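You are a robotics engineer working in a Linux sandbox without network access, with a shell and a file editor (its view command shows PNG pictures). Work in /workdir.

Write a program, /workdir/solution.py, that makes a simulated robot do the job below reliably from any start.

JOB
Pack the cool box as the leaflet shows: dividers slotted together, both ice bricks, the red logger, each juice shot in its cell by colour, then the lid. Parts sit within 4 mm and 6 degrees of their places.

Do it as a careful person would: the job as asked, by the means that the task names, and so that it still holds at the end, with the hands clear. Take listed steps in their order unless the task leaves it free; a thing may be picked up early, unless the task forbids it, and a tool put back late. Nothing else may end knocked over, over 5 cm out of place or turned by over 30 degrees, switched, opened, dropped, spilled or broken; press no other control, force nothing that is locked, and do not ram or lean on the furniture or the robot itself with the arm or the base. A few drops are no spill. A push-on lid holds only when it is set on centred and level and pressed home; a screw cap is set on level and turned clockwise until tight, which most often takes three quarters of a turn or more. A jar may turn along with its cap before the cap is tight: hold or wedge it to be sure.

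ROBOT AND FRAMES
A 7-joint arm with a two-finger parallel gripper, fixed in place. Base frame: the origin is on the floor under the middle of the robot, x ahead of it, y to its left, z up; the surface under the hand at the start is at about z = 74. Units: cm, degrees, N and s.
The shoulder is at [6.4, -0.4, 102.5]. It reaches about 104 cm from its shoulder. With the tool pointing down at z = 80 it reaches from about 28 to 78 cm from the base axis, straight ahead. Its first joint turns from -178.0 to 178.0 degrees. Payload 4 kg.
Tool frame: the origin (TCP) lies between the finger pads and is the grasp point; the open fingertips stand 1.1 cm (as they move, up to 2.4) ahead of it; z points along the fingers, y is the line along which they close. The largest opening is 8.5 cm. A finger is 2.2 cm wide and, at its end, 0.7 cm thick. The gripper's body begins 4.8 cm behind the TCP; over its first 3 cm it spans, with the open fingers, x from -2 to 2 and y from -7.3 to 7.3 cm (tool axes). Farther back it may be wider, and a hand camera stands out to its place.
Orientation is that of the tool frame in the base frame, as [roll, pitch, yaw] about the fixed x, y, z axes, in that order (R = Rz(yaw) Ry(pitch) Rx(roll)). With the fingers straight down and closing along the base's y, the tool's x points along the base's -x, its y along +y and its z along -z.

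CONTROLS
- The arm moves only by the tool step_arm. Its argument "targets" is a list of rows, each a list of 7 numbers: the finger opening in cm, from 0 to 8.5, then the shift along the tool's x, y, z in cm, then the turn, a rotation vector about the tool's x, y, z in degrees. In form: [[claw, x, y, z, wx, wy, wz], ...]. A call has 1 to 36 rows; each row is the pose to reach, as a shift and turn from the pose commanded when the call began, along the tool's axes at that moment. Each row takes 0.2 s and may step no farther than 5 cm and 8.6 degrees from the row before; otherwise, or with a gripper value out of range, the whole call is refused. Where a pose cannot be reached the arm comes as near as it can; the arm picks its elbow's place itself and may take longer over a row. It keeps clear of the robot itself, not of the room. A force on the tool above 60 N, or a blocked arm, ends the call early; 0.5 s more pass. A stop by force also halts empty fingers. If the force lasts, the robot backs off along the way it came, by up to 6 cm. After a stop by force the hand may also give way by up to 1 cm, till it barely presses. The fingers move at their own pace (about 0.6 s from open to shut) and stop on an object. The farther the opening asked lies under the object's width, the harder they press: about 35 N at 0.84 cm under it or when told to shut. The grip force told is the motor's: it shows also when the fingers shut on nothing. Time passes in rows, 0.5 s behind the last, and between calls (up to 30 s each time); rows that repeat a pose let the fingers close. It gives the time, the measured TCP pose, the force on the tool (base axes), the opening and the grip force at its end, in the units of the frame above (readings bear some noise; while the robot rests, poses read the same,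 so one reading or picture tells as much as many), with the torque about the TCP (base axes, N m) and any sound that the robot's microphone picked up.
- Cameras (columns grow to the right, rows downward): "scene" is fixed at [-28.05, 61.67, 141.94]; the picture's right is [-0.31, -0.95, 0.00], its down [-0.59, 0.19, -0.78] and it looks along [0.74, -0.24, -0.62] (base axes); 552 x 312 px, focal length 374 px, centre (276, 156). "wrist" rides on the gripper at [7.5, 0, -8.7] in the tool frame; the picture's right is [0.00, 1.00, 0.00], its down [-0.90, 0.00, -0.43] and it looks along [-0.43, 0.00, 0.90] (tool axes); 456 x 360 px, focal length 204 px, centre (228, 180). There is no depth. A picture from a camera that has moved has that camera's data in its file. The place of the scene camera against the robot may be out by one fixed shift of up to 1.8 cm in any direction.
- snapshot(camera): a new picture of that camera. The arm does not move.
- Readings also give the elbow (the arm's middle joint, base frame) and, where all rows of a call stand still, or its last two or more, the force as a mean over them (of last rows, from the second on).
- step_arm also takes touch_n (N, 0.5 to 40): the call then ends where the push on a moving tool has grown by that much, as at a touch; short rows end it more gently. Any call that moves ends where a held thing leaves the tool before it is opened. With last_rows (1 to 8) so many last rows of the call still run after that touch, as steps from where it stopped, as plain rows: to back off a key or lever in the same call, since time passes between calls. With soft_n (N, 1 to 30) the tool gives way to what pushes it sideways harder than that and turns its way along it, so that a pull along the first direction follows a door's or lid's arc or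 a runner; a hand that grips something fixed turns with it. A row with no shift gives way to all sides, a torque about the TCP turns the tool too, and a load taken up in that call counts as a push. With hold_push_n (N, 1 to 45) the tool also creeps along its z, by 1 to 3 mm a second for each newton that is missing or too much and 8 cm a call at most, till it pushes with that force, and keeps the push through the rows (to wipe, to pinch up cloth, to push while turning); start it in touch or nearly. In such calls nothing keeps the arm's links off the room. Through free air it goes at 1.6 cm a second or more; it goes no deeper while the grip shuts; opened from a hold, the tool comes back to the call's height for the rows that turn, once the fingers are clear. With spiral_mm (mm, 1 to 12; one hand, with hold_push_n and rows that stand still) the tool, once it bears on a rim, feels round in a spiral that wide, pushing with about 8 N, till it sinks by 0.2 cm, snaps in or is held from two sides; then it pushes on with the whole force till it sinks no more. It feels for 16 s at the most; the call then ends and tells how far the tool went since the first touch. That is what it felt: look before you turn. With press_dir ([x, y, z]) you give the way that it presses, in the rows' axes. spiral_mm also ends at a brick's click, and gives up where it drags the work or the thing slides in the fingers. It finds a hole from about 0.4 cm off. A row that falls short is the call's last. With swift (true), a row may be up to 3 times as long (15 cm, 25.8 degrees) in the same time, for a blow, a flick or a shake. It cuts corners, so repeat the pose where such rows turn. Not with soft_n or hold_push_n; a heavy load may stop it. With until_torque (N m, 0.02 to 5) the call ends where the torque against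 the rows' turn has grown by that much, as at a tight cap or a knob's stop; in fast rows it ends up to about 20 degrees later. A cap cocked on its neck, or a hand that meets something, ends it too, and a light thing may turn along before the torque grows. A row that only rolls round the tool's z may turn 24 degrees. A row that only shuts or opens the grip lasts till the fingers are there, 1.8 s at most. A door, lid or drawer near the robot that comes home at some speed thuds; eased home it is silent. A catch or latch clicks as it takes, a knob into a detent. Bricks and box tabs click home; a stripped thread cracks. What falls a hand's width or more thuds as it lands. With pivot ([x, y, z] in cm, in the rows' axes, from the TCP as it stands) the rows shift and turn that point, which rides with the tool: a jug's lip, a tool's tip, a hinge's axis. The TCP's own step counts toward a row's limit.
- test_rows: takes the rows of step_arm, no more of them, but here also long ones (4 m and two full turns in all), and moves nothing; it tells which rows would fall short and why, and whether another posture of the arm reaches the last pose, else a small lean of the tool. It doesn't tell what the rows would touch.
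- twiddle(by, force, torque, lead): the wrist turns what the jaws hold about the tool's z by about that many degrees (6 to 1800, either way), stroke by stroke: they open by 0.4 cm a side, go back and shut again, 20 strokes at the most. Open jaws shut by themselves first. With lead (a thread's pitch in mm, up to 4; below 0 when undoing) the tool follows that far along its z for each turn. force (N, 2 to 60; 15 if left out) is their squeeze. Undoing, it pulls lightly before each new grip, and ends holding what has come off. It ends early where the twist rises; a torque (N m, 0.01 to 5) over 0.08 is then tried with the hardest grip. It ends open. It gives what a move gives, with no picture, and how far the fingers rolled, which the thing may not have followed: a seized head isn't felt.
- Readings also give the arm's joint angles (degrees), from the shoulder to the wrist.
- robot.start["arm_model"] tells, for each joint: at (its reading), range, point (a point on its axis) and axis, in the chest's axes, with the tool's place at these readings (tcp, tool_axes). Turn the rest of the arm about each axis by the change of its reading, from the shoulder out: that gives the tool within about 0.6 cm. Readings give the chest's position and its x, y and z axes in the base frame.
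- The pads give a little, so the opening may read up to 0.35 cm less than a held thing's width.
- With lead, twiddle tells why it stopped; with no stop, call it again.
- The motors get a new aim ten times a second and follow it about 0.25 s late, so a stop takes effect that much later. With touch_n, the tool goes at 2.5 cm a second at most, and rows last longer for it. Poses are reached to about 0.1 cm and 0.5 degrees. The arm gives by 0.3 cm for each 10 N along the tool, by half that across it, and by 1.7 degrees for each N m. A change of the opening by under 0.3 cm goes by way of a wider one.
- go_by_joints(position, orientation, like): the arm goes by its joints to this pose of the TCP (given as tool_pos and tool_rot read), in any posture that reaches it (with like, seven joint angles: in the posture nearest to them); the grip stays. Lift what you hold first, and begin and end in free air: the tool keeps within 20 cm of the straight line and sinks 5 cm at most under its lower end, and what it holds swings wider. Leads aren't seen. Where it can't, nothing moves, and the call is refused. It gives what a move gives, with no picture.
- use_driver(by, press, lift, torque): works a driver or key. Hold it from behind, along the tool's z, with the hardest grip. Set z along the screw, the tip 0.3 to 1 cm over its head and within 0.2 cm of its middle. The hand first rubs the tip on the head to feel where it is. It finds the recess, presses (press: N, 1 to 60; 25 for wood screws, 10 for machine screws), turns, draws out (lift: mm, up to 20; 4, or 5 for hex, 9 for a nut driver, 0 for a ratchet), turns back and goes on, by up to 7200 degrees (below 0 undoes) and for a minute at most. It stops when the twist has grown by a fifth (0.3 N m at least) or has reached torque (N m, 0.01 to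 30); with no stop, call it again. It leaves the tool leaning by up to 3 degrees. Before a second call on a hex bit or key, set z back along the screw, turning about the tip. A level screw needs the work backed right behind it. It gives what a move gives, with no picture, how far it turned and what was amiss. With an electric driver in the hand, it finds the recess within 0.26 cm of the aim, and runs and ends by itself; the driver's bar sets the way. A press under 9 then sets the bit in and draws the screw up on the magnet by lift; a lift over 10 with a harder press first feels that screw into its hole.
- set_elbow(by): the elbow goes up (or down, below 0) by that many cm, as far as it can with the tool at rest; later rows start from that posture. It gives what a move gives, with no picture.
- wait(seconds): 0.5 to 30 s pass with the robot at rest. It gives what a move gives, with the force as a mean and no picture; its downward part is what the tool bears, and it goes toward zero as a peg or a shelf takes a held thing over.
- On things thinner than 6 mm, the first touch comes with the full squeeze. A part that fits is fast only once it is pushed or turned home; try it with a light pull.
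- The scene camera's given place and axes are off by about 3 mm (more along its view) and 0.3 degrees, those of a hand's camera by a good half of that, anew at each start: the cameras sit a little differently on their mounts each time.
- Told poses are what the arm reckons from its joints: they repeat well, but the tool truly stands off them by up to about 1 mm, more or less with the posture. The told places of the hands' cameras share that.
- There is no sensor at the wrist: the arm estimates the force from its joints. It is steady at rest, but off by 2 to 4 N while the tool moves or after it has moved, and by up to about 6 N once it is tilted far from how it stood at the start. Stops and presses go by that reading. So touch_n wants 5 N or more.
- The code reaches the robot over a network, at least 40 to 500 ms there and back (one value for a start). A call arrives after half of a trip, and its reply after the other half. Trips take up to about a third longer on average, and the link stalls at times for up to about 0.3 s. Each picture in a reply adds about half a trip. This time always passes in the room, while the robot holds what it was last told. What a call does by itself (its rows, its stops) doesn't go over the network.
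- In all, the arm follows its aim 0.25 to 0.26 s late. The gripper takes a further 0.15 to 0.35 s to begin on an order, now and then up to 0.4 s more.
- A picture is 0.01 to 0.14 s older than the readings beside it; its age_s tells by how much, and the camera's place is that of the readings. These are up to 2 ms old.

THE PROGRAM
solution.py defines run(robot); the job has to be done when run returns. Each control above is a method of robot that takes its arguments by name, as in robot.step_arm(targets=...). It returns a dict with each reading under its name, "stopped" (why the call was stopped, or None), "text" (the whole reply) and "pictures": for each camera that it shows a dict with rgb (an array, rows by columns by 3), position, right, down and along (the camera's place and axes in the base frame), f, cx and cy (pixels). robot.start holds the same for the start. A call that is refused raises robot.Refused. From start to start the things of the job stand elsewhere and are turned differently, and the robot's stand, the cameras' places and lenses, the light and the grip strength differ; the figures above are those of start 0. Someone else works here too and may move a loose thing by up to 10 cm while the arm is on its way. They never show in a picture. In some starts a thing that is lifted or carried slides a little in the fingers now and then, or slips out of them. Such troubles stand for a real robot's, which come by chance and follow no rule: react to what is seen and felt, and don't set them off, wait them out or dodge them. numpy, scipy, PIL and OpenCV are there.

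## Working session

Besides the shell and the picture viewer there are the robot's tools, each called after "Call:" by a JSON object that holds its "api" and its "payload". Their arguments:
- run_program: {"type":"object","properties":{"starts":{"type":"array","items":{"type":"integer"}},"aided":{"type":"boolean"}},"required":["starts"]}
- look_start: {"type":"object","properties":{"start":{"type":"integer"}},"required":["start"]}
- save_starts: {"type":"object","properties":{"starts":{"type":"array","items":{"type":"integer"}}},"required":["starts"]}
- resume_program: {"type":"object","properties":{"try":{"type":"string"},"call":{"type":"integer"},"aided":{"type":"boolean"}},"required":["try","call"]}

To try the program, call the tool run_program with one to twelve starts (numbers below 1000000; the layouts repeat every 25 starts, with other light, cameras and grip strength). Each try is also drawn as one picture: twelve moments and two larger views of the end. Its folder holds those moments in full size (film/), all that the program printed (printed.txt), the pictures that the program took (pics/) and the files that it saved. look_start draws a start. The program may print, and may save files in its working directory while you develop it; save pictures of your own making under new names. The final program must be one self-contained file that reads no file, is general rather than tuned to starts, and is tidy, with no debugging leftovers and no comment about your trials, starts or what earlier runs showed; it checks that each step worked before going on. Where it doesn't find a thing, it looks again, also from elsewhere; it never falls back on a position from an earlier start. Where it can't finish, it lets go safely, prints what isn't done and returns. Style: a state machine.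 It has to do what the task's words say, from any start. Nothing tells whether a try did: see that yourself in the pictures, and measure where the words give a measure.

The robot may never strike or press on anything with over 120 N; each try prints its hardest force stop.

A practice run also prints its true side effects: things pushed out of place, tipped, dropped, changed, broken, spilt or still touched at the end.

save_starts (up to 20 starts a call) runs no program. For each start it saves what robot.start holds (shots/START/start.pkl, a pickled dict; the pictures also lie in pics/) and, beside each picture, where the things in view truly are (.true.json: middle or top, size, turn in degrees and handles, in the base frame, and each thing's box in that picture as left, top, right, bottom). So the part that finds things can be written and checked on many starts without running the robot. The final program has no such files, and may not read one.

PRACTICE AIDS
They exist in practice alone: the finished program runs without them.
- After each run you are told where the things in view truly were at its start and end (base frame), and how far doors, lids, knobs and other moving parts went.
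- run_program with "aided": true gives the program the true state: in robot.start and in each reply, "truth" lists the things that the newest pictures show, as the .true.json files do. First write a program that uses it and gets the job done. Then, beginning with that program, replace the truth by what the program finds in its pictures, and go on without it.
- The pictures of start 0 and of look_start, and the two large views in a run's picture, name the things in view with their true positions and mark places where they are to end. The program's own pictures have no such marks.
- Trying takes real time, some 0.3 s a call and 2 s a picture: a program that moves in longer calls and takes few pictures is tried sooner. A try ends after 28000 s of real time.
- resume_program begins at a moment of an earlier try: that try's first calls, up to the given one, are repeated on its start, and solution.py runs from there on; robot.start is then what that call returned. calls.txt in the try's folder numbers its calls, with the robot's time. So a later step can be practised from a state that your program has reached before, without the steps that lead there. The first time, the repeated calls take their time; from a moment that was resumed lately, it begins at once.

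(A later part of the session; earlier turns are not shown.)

View /workdir/view/a.png

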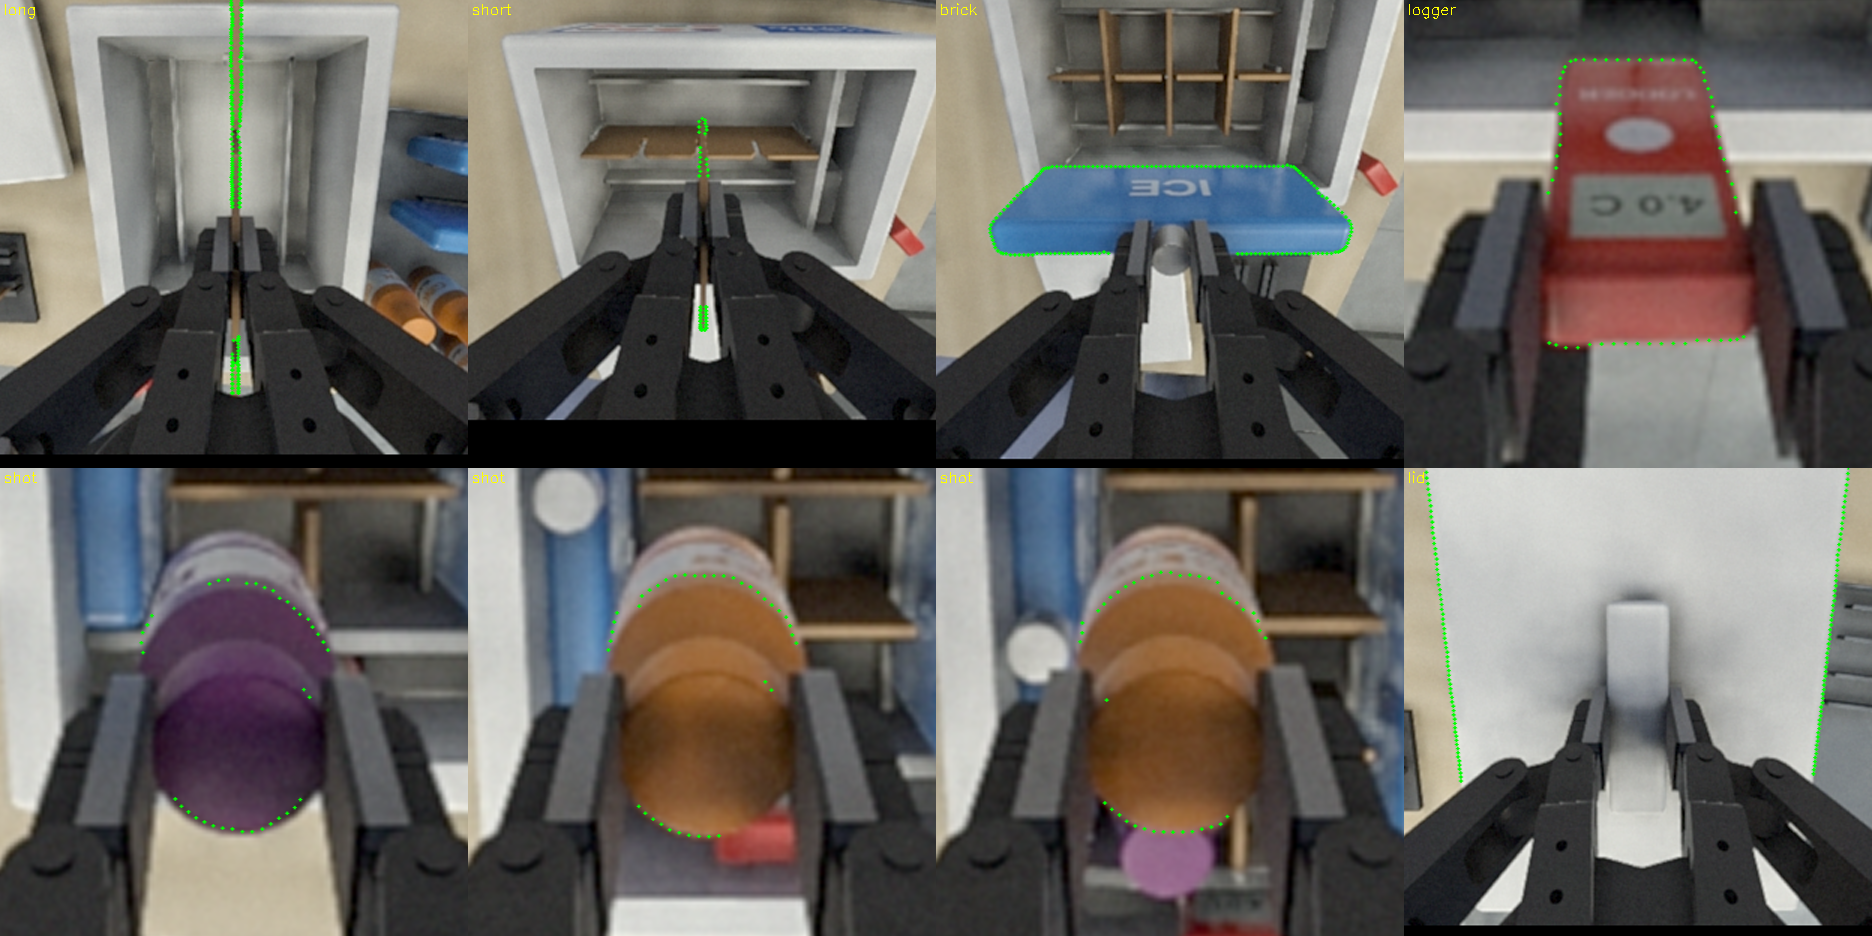

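```bash
cd /workdir && cat src/a_geom.py src/b_arm.py src/c_parts.py
```

```text
"""Packs the cool box as the leaflet shows. Units are cm, degrees and N; poses are 4 x 4 matrices."""
import functools
import itertools
import math
from dataclasses import dataclass

import cv2
import numpy as np
from scipy.spatial.transform import Rotation

# ------------------------------------------------------------------ geometry

UP = np.array([0.0, 0.0, 1.0])


def shift(x=0.0, y=0.0, z=0.0):
    pose = np.eye(4)
    pose[:3, 3] = x, y, z
    return pose


def turn(x=0.0, y=0.0, z=0.0):
    """The pose that turns by a rotation vector."""
    pose = np.eye(4)
    pose[:3, :3] = cv2.Rodrigues(np.radians([x, y, z], dtype=float))[0]
    return pose


def upright(x, y, z, yaw=0.0):
    return shift(x, y, z) @ turn(z=yaw)


def inverse(pose):
    result = np.eye(4)
    result[:3, :3] = pose[:3, :3].T
    result[:3, 3] = -pose[:3, :3].T @ pose[:3, 3]
    return result


def apply(pose, points):
    return np.asarray(points, float) @ pose[:3, :3].T + pose[:3, 3]


def turn_about(point, vector):
    return shift(*point) @ turn(*vector) @ shift(*-np.asarray(point))


def rotation_vector(pose):
    return Rotation.from_matrix(pose[:3, :3]).as_rotvec(degrees=True)


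def wrap(angle, period=360.0):
    return (angle + period / 2) % period - period / 2


def heading(vector):
    return math.degrees(math.atan2(vector[1], vector[0]))


def yaw_of(pose):
    return heading(pose[:2, 0])


def tilt_of(pose):
    return math.degrees(math.acos(min(1.0, abs(pose[2, 2]))))


def gap(a, b):
    """The distance and the angle between two poses."""
    return np.linalg.norm(a[:3, 3] - b[:3, 3]), np.linalg.norm(rotation_vector(inverse(a) @ b))


def unit(vectors):
    return vectors / (np.linalg.norm(vectors, axis=-1, keepdims=True) + 1e-12)


DOWN = turn(x=180.0)


def tool_down(position, yaw, tilt=0.0):
    """A tool pose with the fingers down, the camera toward yaw, and the fingers tilted toward the camera's side."""
    return upright(*position, yaw) @ DOWN @ turn(y=tilt)


# ------------------------------------------------------------------ the arm

UPPER_ARM, FOREARM, WRIST_LENGTH = 42.08, 31.43, 30.95
REACH = 72.6
OPEN = 8.5


def tip_ahead(opening):
    """How far the fingertips stand ahead of the TCP."""
    return math.sqrt(5.715 ** 2 - (opening / 2 - 0.49) ** 2) - 3.25


def swing_and_yaw(pose):
    """Splits a tool's orientation into a level rotation vector after a turn about the vertical."""
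    axis = np.cross(-UP, pose[:3, 2])
    swing = unit(axis) * math.degrees(math.atan2(np.linalg.norm(axis), -pose[2, 2]))
    return swing, yaw_of(turn(*-swing) @ pose)


class Arm:
    """Moves the tool along paths of absolute poses and keeps the latest readings."""

    def __init__(self, robot):
        self.robot = robot
        model = robot.start["arm_model"]
        chest = np.array(robot.start["chest position"])
        self.shoulder = chest + [*model["point"][0][:2], model["point"][1][2]]
        self.read(robot.start)
        self.aim = self.pose.copy()
        self.opening = min(OPEN, self.width)

    def read(self, reply):
        self.pose = shift(*reply["tool_pos"])
        self.pose[:3, :3] = Rotation.from_euler("xyz", reply["tool_rot"], degrees=True).as_matrix()
        self.width = reply["grip_width"]
        self.force = np.array(reply["force"])
        self.joints = np.array(reply["joint angles"])
        self.stopped = reply["stopped"]
        self.reply = reply

    def wrist(self, pose):
        """The wrist's centre, seen from the shoulder."""
        return pose[:3, 3] - WRIST_LENGTH * pose[:3, 2] - self.shoulder

    def stretch(self, pose):
        return np.linalg.norm(self.wrist(pose))

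    def roll(self, pose):
        """About where the last joint stands in this pose."""
        return wrap(swing_and_yaw(pose)[1] - heading(self.wrist(pose)))

    def posture(self, pose):
        """The joint angles that give this pose with the elbow up."""
        wrist = self.wrist(pose)
        elbow = math.acos(np.clip((wrist @ wrist - UPPER_ARM ** 2 - FOREARM ** 2) / (2 * UPPER_ARM * FOREARM), -1, 1))
        shoulder = (math.atan2(np.linalg.norm(wrist[:2]), wrist[2])
                    - math.atan2(FOREARM * math.sin(elbow), UPPER_ARM + FOREARM * math.cos(elbow)))
        forearm = turn(z=heading(wrist)) @ turn(y=math.degrees(shoulder + elbow))
        hand = (inverse(forearm) @ pose @ turn(z=180.0))[:3, :3]
        return np.array([heading(wrist), math.degrees(shoulder), 0.0, math.degrees(elbow), -heading(hand[:, 2]),
                         math.degrees(math.acos(np.clip(hand[2, 2], -1, 1))), -heading([-hand[2, 0], hand[2, 1]])])

    def lean(self, pose, pivot=None, reach=REACH):
        """The pose, leant about the pivot as little as brings it within reach."""
        pivot = pose[:3, 3] if pivot is None else pivot
        for _ in range(8):
            wrist = self.wrist(pose)
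            excess = np.linalg.norm(wrist) - reach
            if excess < 0.005:
                break
            axis = np.cross(unit(wrist), wrist + self.shoulder - pivot)
            axis[2] = 0.0
            pose = turn_about(pivot, unit(axis) * min(10.0, math.degrees(excess / np.linalg.norm(axis)))) @ pose
        return pose

    def line(self, start, end, step=4.0, angle=7.5):
        """Poses from start to end that ease in and out and keep the last joint from its stop."""
        (swing0, yaw0), (swing1, yaw1) = swing_and_yaw(start), swing_and_yaw(end)
        sweep = wrap(heading(self.wrist(end)) - heading(self.wrist(start))) + self.roll(end) - self.roll(start)
        if abs(wrap(yaw1 - yaw0)) < 30.0:
            sweep = wrap(yaw1 - yaw0)
        spin = math.hypot(sweep, np.linalg.norm(swing1 - swing0))
        count = max(1, math.ceil(max(gap(start, end)[0] / step, spin / angle)))
        speeds = np.r_[0.5, np.ones(count - 1), 0.5]
        poses = []
        for part in np.cumsum(speeds) / speeds.sum():
            position = start[:3, 3] + part * (end[:3, 3] - start[:3, 3])
            swing = swing0 + part * (swing1 - swing0)
            poses.append(shift(*position) @ turn(*swing) @ turn(z=yaw0 + part * sweep) @ DOWN)
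        return poses

    def follow(self, poses, opening=None, **options):
        """Sends the poses as rows. Returns whether the arm went all the way."""
        self.opening = float(np.clip(self.opening if opening is None else opening, 0.0, OPEN))
        queue, last = [], self.aim
        for pose in poses:
            distance, angle = gap(last, pose)
            count = math.ceil(max(distance / 4.8, angle / 8.3, 1.0))
            step = inverse(last) @ pose
            queue += [last @ shift(*step[:3, 3] * k / count) @ turn(*rotation_vector(step) * k / count)
                      for k in range(1, count + 1)]
            last = pose
        while queue:
            rows, origin = [], inverse(self.aim)
            while queue and len(rows) < 36 and gap(self.aim, queue[0])[1] < 150.0:
                last = queue.pop(0)
                step = origin @ last
                rows.append([self.opening, *map(float, step[:3, 3]), *map(float, rotation_vector(step))])
            self.read(self.robot.step_arm(targets=rows, **options))
            distance, angle = gap(last, self.pose)
            if self.stopped or distance > 1.0 or angle > 3.0:
                self.aim = self.pose.copy()
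                return False
            self.aim = last
        return True

    def move(self, pose, opening=None, step=4.0, **options):
        return self.follow([self.lean(p) for p in self.line(self.aim, pose, step)], opening, **options)

    def cramped(self):
        return self.joints[1] < -10.0 or abs(self.joints[2]) > 55.0 or abs(self.joints[4]) > 80.0 or self.joints[5] < 5.0

    def unwind(self, pose):
        """Goes to a pose in free air by the joints, ending with the elbow up."""
        angles = Rotation.from_matrix(pose[:3, :3]).as_euler("xyz", degrees=True)
        try:
            self.read(self.robot.go_by_joints(position=pose[:3, 3].tolist(), orientation=angles.tolist(),
                                              like=self.posture(pose).tolist()))
        except self.robot.Refused:
            return False
        arrived = not self.stopped and gap(pose, self.pose)[0] < 0.5
        self.aim = pose.copy() if arrived else self.pose.copy()
        return arrived

    def grip(self, opening):
        return self.follow([self.aim], opening)

    def rest(self):
        self.read(self.robot.wait(seconds=0.5))


# ------------------------------------------------------------------ the hand's shape

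CAMERA_AT = np.array([7.5, 0.0, -8.65])
CAMERA_TILT = 25.5

# Edges of one open finger and of the palm as the camera sees them (tool frame), the dark side on the right.
HAND_EDGES = np.array([
    [0.748, -4.200, 1.055, -0.392, -4.197, 1.053], [-0.861, -4.168, 0.643, -0.861, -4.158, -2.342],
    [1.097, -4.862, 0.883, 1.086, -4.250, 0.877], [0.980, -5.376, -2.134, 0.863, -5.434, 0.010],
    [2.255, -2.796, -5.006, 2.489, -1.844, -6.140], [1.800, -6.718, -4.582, 1.472, -6.987, -3.756],
    [1.718, -5.751, -4.026, 1.642, -5.261, -3.765], [2.318, -1.082, -5.502, 2.278, -0.514, -5.496],
    [2.285, -1.809, -6.043, 2.222, -1.409, -5.699], [2.428, -3.027, -6.333, 2.246, -3.690, -5.600],
    [2.194, -0.335, -5.518, 2.196, -0.017, -5.599]]).reshape(-1, 2, 3)


def prism(half_width, corners):
    """The corners of a solid that has this (y, z) section."""
    return np.array([(x, y, z) for x in (-half_width, half_width) for y, z in corners])


def hand_solids(opening):
    """The hand as convex solids in the tool frame."""
    y, z = opening / 2, tip_ahead(opening)
    swing = math.acos((y + 0.74) / 5.715) - 0.62
    knuckle = 3.06 + 3.18 * math.cos(swing - 0.13), -8.35 + 3.18 * math.sin(swing - 0.13)
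    finger = [prism(1.1, [(y, z), (y + 0.75, z), (y + 0.95, z - 2.0), (y + 0.95, z - 3.75), (y, z - 3.75)]),
              prism(1.35, [(y + 0.1, z - 3.75), (y + 0.9, z - 2.6), (y + 1.5, z - 3.7), (y + 2.9, z - 4.6),
                           (y + 3.1, z - 5.2), (y + 2.6, z - 5.7), (y + 0.2, z - 4.9)]),
              prism(1.95, [(y + 0.2, z - 4.1), (y + 0.8, z - 3.8), (y + 1.4, z - 4.4), (2.2, -7.8), (0.7, -7.4)]),
              prism(1.35, [(y + 3.1, z - 5.0), (y + 2.0, z - 5.2), (knuckle[0] + 0.55, knuckle[1]),
                           (knuckle[0], knuckle[1] - 0.6), (3.0, -8.9), (3.0, -7.6)])]
    palm = prism(3.1, [(1.3, -6.1), (-1.3, -6.1), (3.9, -7.4), (-3.9, -7.4), (4.2, -14.0), (-4.2, -14.0)])
    return finger + [solid * [1, -1, 1] for solid in finger] + [palm]


@functools.lru_cache(maxsize=None)
def hand_points(opening):
    """Points all over the edges of the hand and its camera."""
    camera = prism(1.6, [(-4.6, 0.6), (4.6, 0.6), (-4.6, -2.6), (4.6, -2.6)]) + CAMERA_AT
    points = np.concatenate([np.linspace(a, b, 2 + int(np.linalg.norm(a - b) / 0.7))
                             for solid in [*hand_solids(opening), camera] for a, b in itertools.combinations(solid, 2)])
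    outer = np.lexsort([-np.linalg.norm(points[:, :2], axis=1)])
    return points[outer][np.unique(np.round(points[outer] / 0.7), axis=0, return_index=True)[1]]


# ------------------------------------------------------------------ the things

TABLE = 74.0
FLOOR, CARD_TOP, RIM = 1.6, 7.8, 11.4
INNER = 10.085, 6.985
MIDDLE, PITCH = 1.3, 4.35


@dataclass(frozen=True)
class Colour:
    """A colour by its ranges of hue and saturation, and the mix of r, g and b in which it stands out."""
    name: str
    hue: tuple
    saturation: tuple
    mix: tuple


WHITE = Colour("white", (-360, 360), (-1.0, 0.14), (-0.5, 0.0, 1.5))
CARD = Colour("brown", (15, 45), (0.30, 0.68), (1.5, 0.2, -1.9))
BLUE = Colour("blue", (192, 230), (0.35, 2.0), (-1.0, 0.0, 1.2))
RED = Colour("red", (-15, 14), (0.45, 2.0), (1.4, -1.3, 0.0))
ORANGE = Colour("orange", (20, 46), (0.62, 2.0), (1.1, 0.0, -1.0))
GREEN = Colour("green", (85, 145), (0.32, 2.0), (-1.0, 2.2, -1.0))
PURPLE = Colour("purple", (275, 330), (0.28, 2.0), (1.3, -2.4, 1.3))


@dataclass(frozen=True)
class Slab:
    """A block with rounded edges, or a cylinder. With sign -1 it stands for a hollow."""
    half_length: float
    half_width: float
    radius: float = 0.0
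    top: float = 0.0
    depth: float = 0.0
    x: float = 0.0
    y: float = 0.0
    sign: float = 1.0

    def distance(self, x, y):
        """The signed distance of points from the outline."""
        dx, dy = np.abs(x - self.x) - self.half_length + self.radius, np.abs(y - self.y) - self.half_width + self.radius
        return np.hypot(np.maximum(dx, 0), np.maximum(dy, 0)) + np.minimum(np.maximum(dx, dy), 0) - self.radius

    def corners(self):
        bevel = min(self.radius, self.depth / 2) if self.radius < self.half_length else 0.0
        arc = np.linspace(0, math.pi / 2, 4 + int(3 * self.radius) if self.radius else 1)
        points = [(self.x + sx * (self.half_length - self.radius + r * math.cos(a)),
                   self.y + sy * (self.half_width - self.radius + r * math.sin(a)), z)
                  for b in np.linspace(0, math.pi / 2, 4) for r in [self.radius - bevel * (1 - math.cos(b))]
                  for z in (self.top - bevel * (1 - math.sin(b)), self.top - self.depth + bevel * (1 - math.sin(b)))
                  for sx in (-1, 1) for sy in (-1, 1) for a in arc]
        return np.unique(np.round(points, 4), axis=0)


def cylinder(radius, top=0.0, depth=0.0):
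    return Slab(radius, radius, radius, top, depth)


@dataclass(frozen=True, eq=False)
class Kind:
    """A kind of thing. Its frame lies in the middle of its top, with x along its length."""
    name: str
    colour: Colour
    size: tuple
    foot: float        # how far over the table it stands, about
    faces: tuple       # its level upper faces, by which it is searched for
    contours: tuple    # the slabs whose outlines show sharply
    solids: tuple      # its bulk
    held: tuple = ()   # further outlines that show when it is in the fingers

    @property
    def height(self):
        return self.size[2]

    @property
    def round(self):
        return self.size[0] == self.size[1]

    def corners(self):
        return np.concatenate([slab.corners for slab in self.solids])


def divider(name, length, tabs):
    tops = tuple(Slab(half, 0.15, x=x) for x, half in tabs)
    beyond = tuple(Slab(1.0, 0.15, x=side * (length / 2 + 1.3), sign=-1) for side in (-1, 1))
    sheet = Slab(length / 2, 0.15, depth=6.2)
    return Kind(name, CARD, (length, 0.3, 6.2), 0.8, tops + beyond, tops, (sheet,), (sheet,))


def juice_shot(colour):
    return Kind(f"{colour.name} juice shot", colour, (3.8, 3.8, 8.5), 0.2, (cylinder(1.35),), (cylinder(1.35),),
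                (cylinder(1.36, 0.0, 3.0), cylinder(1.9, -3.0, 5.5)), (cylinder(1.9, -4.1),))


OPENING = Slab(*INNER, sign=-1)
BRICK_BODY, BRICK_CAP = Slab(8.39, 1.0, 0.58, -1.5, 7.3), cylinder(0.85, 0.0, 1.5)
LOGGER_BODY = Slab(1.67, 0.78, 0.34, depth=8.2)

BOX = Kind("cool box", WHITE, (23.4, 17.2, RIM), 0.0, (Slab(11.45, 8.4, 0.3), OPENING), (OPENING,),
           (*(Slab(0.8, 8.6, depth=RIM, x=x) for x in (-10.9, 10.9)), *(Slab(11.7, 0.8, depth=RIM, y=y) for y in (-7.8, 7.8)),
            Slab(0.3, 7.0, top=7.5 - RIM, depth=7.5, x=-7.8)))
LID = Kind("lid", WHITE, (23.4, 17.2, 4.3), 0.0, (Slab(11.55, 8.45, 0.3, -2.0),), (Slab(11.67, 8.56, 0.45, -2.0, 0.6),),
           (Slab(11.7, 8.6, 0.3, -2.0, 1.5), Slab(4.5, 1.2, depth=2.0)))
LONG_CARD = divider("long divider", 17.4, ((-6.815, 1.885), (-2.175, 1.6), (2.175, 1.6), (6.815, 1.885)))
SHORT_CARD = divider("short divider", 8.5, ((0.0, 4.25),))
BRICK = Kind("ice brick", BLUE, (16.8, 2.0, 8.8), 0.4, (Slab(8.25, 0.95, 0.5, -1.8),), (BRICK_BODY,), (BRICK_BODY, BRICK_CAP))
LOGGER = Kind("logger", RED, (3.4, 1.6, 8.2), 0.3, (Slab(1.65, 0.75, 0.25),), (LOGGER_BODY,), (LOGGER_BODY,))
SHOTS = {colour: juice_shot(colour) for colour in (ORANGE, GREEN, PURPLE)}


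@dataclass(eq=False)
class Thing:
    kind: Kind
    pose: np.ndarray
    score: float = 0.0

    @property
    def place(self):
        return self.pose[:3, 3]

    def distance(self, points):
        """The signed distance of points from the thing."""
        x, y, z = np.moveaxis(apply(inverse(self.pose), points), -1, 0)
        distances = []
        for slab in self.kind.solids:
            level, above = slab.distance(x, y), z - slab.top
            distances.append(np.hypot(np.maximum(level, 0), np.maximum(above, 0)) + np.minimum(np.maximum(level, above), 0))
        return np.min(distances, axis=0)

    def overlaps(self, other):
        """Whether the two would stand in each other."""
        def intrudes(a, b):
            length, width, _ = a.kind.size
            x, y, _ = apply(inverse(b.pose) @ a.pose, np.linspace([-1, 0, 0], [1, 0, 0], 15) * (length - width) / 2).T
            footprint = Slab(b.kind.size[0] / 2, b.kind.size[1] / 2, b.kind.size[0] / 2 * b.kind.round)
            return footprint.distance(x, y).min() < max(0.6, width / 2 - 1.3)
        return intrudes(self, other) or intrudes(other, self)
```

```bash
cd /workdir && cat src/d_view.py src/e_fit.py dev/build.py
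```

```text
# ------------------------------------------------------------------ pictures

def blur(image, sigma):
    return cv2.GaussianBlur(image, (0, 0), sigma)


def between(values, limits, softness):
    return np.clip(0.5 + np.minimum(values - limits[0], limits[1] - values) / softness, 0.0, 1.0)


def sample(image, pixels, method=cv2.INTER_LINEAR):
    flat = pixels.reshape(len(pixels), -1, 2).astype(np.float32)
    return cv2.remap(image, flat, None, method).reshape(pixels.shape[:-1] + image.shape[2:])


class Lens:
    """What has been learnt about the wrist camera: how it truly sits, and the colour in which it shows white."""

    def __init__(self):
        self.error = np.eye(4)
        self.white = np.ones(3, np.float32)

    def balance(self, views):
        pixels = np.concatenate([blur(view.rgb, 1.5)[::3, ::3].reshape(-1, 3) for view in views])
        pixels = pixels[pixels.max(axis=1) < 250]
        brightest = pixels[pixels.min(axis=1) >= np.percentile(pixels.min(axis=1), 97)].mean(axis=0)
        self.white = brightest / brightest.mean()


class View:
    """A picture of the wrist camera, with the tool's pose and opening at that time."""

    def __init__(self, lens, picture, tool, opening):
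        self.lens, self.tool, self.opening = lens, tool, min(opening, OPEN)
        self.rgb = picture["rgb"].astype(np.float32)
        self.told = shift(*picture["position"])
        self.told[:3, :3] = Rotation.from_matrix(np.array([picture[axis] for axis in ("right", "down", "along")]).T).as_matrix()
        self.matrix = np.array([[picture["f"], 0, picture["cx"] - 0.5], [0, picture["f"], picture["cy"] - 0.5], [0, 0, 1]])
        self.clear = np.zeros(self.rgb.shape[:2], np.float32)
        self.clear[2:-2, 2:-2] = 1.0
        for solid in hand_solids(self.opening):
            self.hide(apply(tool, solid))

    @property
    def pose(self):
        return self.told @ self.lens.error

    def project(self, points, pose=None):
        seen = apply(inverse(self.pose if pose is None else pose), points) @ self.matrix.T
        return seen[..., :2] / np.maximum(seen[..., 2:], 0.5)

    def hide(self, corners, margin=2):
        """Marks what lies behind a convex solid as unseen."""
        hull = cv2.convexHull(np.round(self.project(corners)).astype(np.int32))
        cv2.fillConvexPoly(self.clear, hull, 0.0)
        cv2.polylines(self.clear, [hull], True, 0.0, 2 * margin)

    def sees(self, points):
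        return sample(self.clear, self.project(points)) > 0.99

    def balanced(self):
        image = self.rgb / self.lens.white
        return image / max(60.0, np.percentile(image[::4, ::4].max(axis=2), 97))

    def channel(self, colour):
        """The picture in which things of this colour are brightest."""
        return self.balanced() @ np.float32(colour.mix)

    def likeness(self, colour):
        """From 0 to 1, how well each pixel has this colour."""
        hue, saturation, value = cv2.split(cv2.cvtColor(blur(self.balanced(), 0.7), cv2.COLOR_RGB2HSV))
        middle = sum(colour.hue) / 2
        bright = between(value, (0.65, 9), 0.3) if colour is WHITE else between(value, (0.12, 9), 0.1)
        return between(middle + wrap(hue - middle), colour.hue, 8) * between(saturation, colour.saturation, 0.1) * bright

    def on_plane(self, image, corner, cell, count):
        """The image laid on a level square grid that starts at the corner."""
        back = inverse(self.pose)
        mapping = self.matrix @ np.c_[back[:3, :2] * cell, apply(back, corner)]
        flat = cv2.warpPerspective(image, mapping, (count, count), flags=cv2.INTER_LINEAR | cv2.WARP_INVERSE_MAP)
        steps = np.arange(count, dtype=np.float32)
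        return flat * (mapping[2, 0] * steps + mapping[2, 1] * steps[:, None] + mapping[2, 2] > 1.0)


# ------------------------------------------------------------------ searching

def evidence(views, colour, corner, cell, count):
    """Two maps of a level plane: where the views agree on outlines of this colour, and on the colour itself."""
    slope_x, slope_y, tint, seen = np.zeros((4, count, count), np.float32)
    for view in views:
        clear = view.on_plane(cv2.erode(view.clear, np.ones((3, 3))), corner, cell, count) > 0.99
        flat = blur(view.on_plane(view.channel(colour), corner, cell, count), 0.7)
        down, across = np.gradient(flat)
        weight = clear / (np.hypot(down, across) + 0.02)
        slope_x += across * weight
        slope_y += down * weight
        tint += view.on_plane(view.likeness(colour), corner, cell, count) * clear
        seen += clear
    share = 1 / np.maximum(seen, 1.0 if len(views) == 1 else 1.5)
    outline = -np.gradient(slope_x * share, axis=1) - np.gradient(slope_y * share, axis=0)
    return outline, tint * share


def search(views, kind, centre, span, cell, yaws=None, top=None, most=1, avoid=()):
    """The best matches of a kind's upper faces within a square, best first."""
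    top = TABLE + kind.foot + kind.height if top is None else top
    size = math.hypot(*kind.size[:2]) / 2
    margin = int(max(abs(face.x) + math.hypot(face.half_length, face.half_width) for face in kind.faces) / cell) + 3
    half = int(span / cell) + margin
    corner = np.array([centre[0] - half * cell, centre[1] - half * cell, top + kind.faces[0].top])
    outline, tint = evidence(views, kind.colour, corner, cell, 2 * half + 1)
    rows, columns = np.nonzero(blur(tint, 1.0) > 0.2)
    if not len(rows):
        return []
    first = np.maximum([rows.min() - margin, columns.min() - margin], 0)
    window = slice(first[0], rows.max() + margin + 1), slice(first[1], columns.max() + margin + 1)
    if yaws is None:
        yaws = (0.0, 180.0)
    step = min(6.0, math.degrees(1.5 * cell / size))
    x, y = np.meshgrid(*[np.arange(-margin, margin + 1) * cell] * 2)
    best, best_yaw = np.zeros((2, *outline[window].shape), np.float32)
    for yaw in [0.0] if kind.round else np.arange(*yaws, step):
        c, s = math.cos(math.radians(yaw)), math.sin(math.radians(yaw))
        shape = sum(face.sign * np.clip(0.5 - face.distance(c * x + s * y, c * y - s * x) / cell, 0, 1) for face in kind.faces)
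        area = np.maximum(shape, 0)
        edges = cv2.filter2D(outline[window], -1, shape / np.hypot(*np.gradient(area)).sum(), borderType=cv2.BORDER_CONSTANT)
        filled = cv2.filter2D(tint[window], -1, area / area.sum(), borderType=cv2.BORDER_CONSTANT)
        score = edges * np.minimum(1.0, filled / 0.7)
        best_yaw[score > best] = yaw
        best = np.maximum(best, score)
    rows, columns = np.nonzero((best > 0.05) & (best == cv2.dilate(best, np.ones((5, 5)))))
    found = []
    for k in np.argsort(-best[rows, columns])[:400]:
        place = corner[:2] + cell * (first[::-1] + [columns[k], rows[k]])
        thing = Thing(kind, upright(*place, top, best_yaw[rows[k], columns[k]]), float(best[rows[k], columns[k]]))
        if np.abs(place - centre[:2]).max() <= span and not any(thing.overlaps(other) for other in [*found, *avoid]):
            found.append(thing)
        if len(found) == most:
            break
    return found


# ------------------------------------------------------------------ fitting outlines

def small_move(numbers):
    return shift(*numbers[:3]) @ turn(*numbers[3:6])


def solve(residuals, start, spreads, noise, scale):
    """Robust least squares; each number is drawn toward zero according to its spread."""
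    numbers, spreads = np.array(start, float), np.array(spreads, float)
    for _ in range(4):
        errors = residuals(numbers)
        slopes = np.array([residuals(numbers + 1e-4 * step) - errors for step in np.eye(len(numbers))]).T / 1e-4
        weights = 1 / (1 + (errors / scale) ** 2) / noise ** 2
        numbers -= np.linalg.solve(slopes.T @ (slopes * weights[:, None]) + np.diag(spreads ** -2),
                                   slopes.T @ (errors * weights) + numbers / spreads ** 2)
    return numbers


def contour_points(view, slab, pose):
    """Points along a slab's outline in its own frame, and the normals in the picture toward its brighter side."""
    pixels = view.project(apply(pose, slab.corners))
    order = cv2.convexHull(pixels.astype(np.float32), returnPoints=False).ravel()
    points, normals = [], []
    for a, b in zip(order, np.roll(order, -1)):
        run = pixels[b] - pixels[a]
        count = int(min(np.linalg.norm(run) / 3.0 + 0.7, 120))
        parts = (np.arange(count)[:, None] + 0.5) / max(count, 1)
        points.append(slab.corners[a] + parts * (slab.corners[b] - slab.corners[a]))
        normals.append(np.tile(unit(run[::-1] * [-1, 1]) * slab.sign, (count, 1)))
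    return np.concatenate(points), np.concatenate(normals)


def find_edges(image, pixels, normals, reach, least=0.04):
    """Where, along each normal, the image rises most steeply, and whether it clearly does."""
    steps = np.arange(-reach - 1.0, reach + 1.01, 0.25)
    aside = normals[:, None, None, ::-1] * [-1, 1] * np.array([-1.0, 0.0, 1.0])[:, None]
    spots = pixels[:, None, None] + normals[:, None, None] * steps[:, None, None] + aside
    profile = sample(image, spots, cv2.INTER_CUBIC).mean(axis=2)
    rise, steps = profile[:, 6:] - profile[:, :-6], steps[3:-3]
    peak = np.zeros(rise.shape, bool)
    peak[:, 1:-1] = (rise[:, 1:-1] >= rise[:, :-2]) & (rise[:, 1:-1] > rise[:, 2:]) & (rise[:, 1:-1] > least)
    k = np.clip(np.argmax(peak * rise * (1 - 0.4 * (steps / (reach + 1)) ** 2), axis=1), 1, len(steps) - 2)
    before, at, after = (rise[np.arange(len(k)), k + d] for d in (-1, 0, 1))
    offset = steps[k] + np.clip(0.125 * (before - after) / (before - 2 * at + after - 1e-9), -0.25, 0.25)
    return pixels + normals * offset[:, None], peak.any(axis=1)


class Matches:
    """Points of a model with the edges that a picture shows near them."""

    def __init__(self, view, image, points, normals, pose, reach, masked=True):
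        pixels = view.project(apply(pose, points))
        edges, good = find_edges(image, pixels, normals, reach)
        clear = view.sees(apply(pose, points)) if masked else np.ones(len(points), bool)
        good &= clear & (sample(view.clear, edges) > 0.99 if masked else True)
        self.view, self.sought = view, int(clear.sum())
        self.points, self.normals, self.edges = points[good], normals[good], edges[good]

    def errors(self, pose, camera=None):
        return ((self.view.project(apply(pose, self.points), camera) - self.edges) * self.normals).sum(axis=1)


def match_contours(view, image, contours, pose, reach):
    points, normals = map(np.concatenate, zip(*(contour_points(view, slab, pose) for slab in contours)))
    return Matches(view, image, points, normals, pose, reach)


def fit(views, thing, spreads, frame=None, reaches=(4.0, 2.5, 1.5, 1.5), contours=None):
    """The thing, moved till its outlines lie on the edges in the pictures; its score is the share that do.

    spreads: how far it may shift along, and turn about, the axes of the frame (its own if none is given).
    """
    frame = thing.pose if frame is None else frame
    within = inverse(frame) @ thing.pose
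    images = [blur(view.channel(thing.kind.colour), 0.6) for view in views]
    numbers = np.zeros(6)

    def errors(numbers):
        return np.concatenate([match.errors(frame @ small_move(numbers) @ within) for match in matches])

    for reach in reaches:
        matches = [match_contours(view, image, contours or thing.kind.contours, frame @ small_move(numbers) @ within, reach)
                   for view, image in zip(views, images)]
        count = sum(len(match.points) for match in matches)
        numbers = solve(errors, numbers, np.maximum(spreads, 1e-4), 0.25 * math.sqrt(1 + count / 20), max(0.4, reach / 3))
    share = (np.abs(errors(numbers)) < 0.8).sum() / max(12, sum(match.sought for match in matches))
    return Thing(thing.kind, frame @ small_move(numbers) @ within, share)


def calibrate(lens, views, box=None):
    """Finds how the camera truly sits from where it shows the open fingers and, if given, the box's rim."""
    edges = np.concatenate([HAND_EDGES, (HAND_EDGES * [1, -1, 1])[:, ::-1]])
    points = np.linspace(edges[:, 0], edges[:, 1], 7, axis=1).reshape(-1, 3)
    runs = np.repeat(edges[:, 1] - edges[:, 0], 7, axis=0)
    dark = [np.minimum(blur(view.rgb.max(axis=2), 0.6), 255) / 255 for view in views]
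    white = [blur(view.channel(WHITE), 0.6) for view in views]
    numbers = np.r_[lens.error[:3, 3], rotation_vector(lens.error), 0, 0, 0]

    def placed(numbers):
        return box.pose @ upright(numbers[6], numbers[7], 0.0, numbers[8])

    def errors(numbers):
        error = small_move(numbers)
        return np.concatenate([match.errors(match.view.tool, match.view.told @ error) for match in fingers]
                              + [match.errors(placed(numbers), match.view.told @ error) for match in rims])

    for reach in (3.0, 2.0, 1.5, 1.5) if box else (14.0, 8.0, 4.0, 3.0, 2.0):
        fingers, rims = [], []
        for view, image in zip(views, dark):
            run = view.project(apply(view.tool, points + 0.01 * runs)) - view.project(apply(view.tool, points))
            match = Matches(view, image, points, unit(run[:, ::-1] * [1, -1]), view.tool, reach, masked=False)
            inside = sample(image, match.edges - 2.5 * match.normals) < 0.35 if len(match.edges) else []
            match.points, match.normals, match.edges = match.points[inside], match.normals[inside], match.edges[inside]
            fingers.append(match)
        if box:
            rims = [match_contours(view, image, BOX.contours, placed(numbers), reach) for view, image in zip(views, white)]
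        numbers = solve(errors, numbers, [0.1, 0.1, 0.16, 0.2, 0.2, 0.2, 1.0, 1.0, 3.0], 2.0, max(0.3, reach / 4))
        lens.error = small_move(numbers)
    return box and Thing(BOX, placed(numbers), box.score)
import sys,glob
src=''.join(open(f).read() for f in sorted(glob.glob('/workdir/src/*.py')))
open('/workdir/dev/lib.py','w').write(src)
extra=''.join('\n\n'+open('/workdir/dev/'+f).read() for f in sys.argv[1:])
open('/workdir/solution.py','w').write(src+extra)
```

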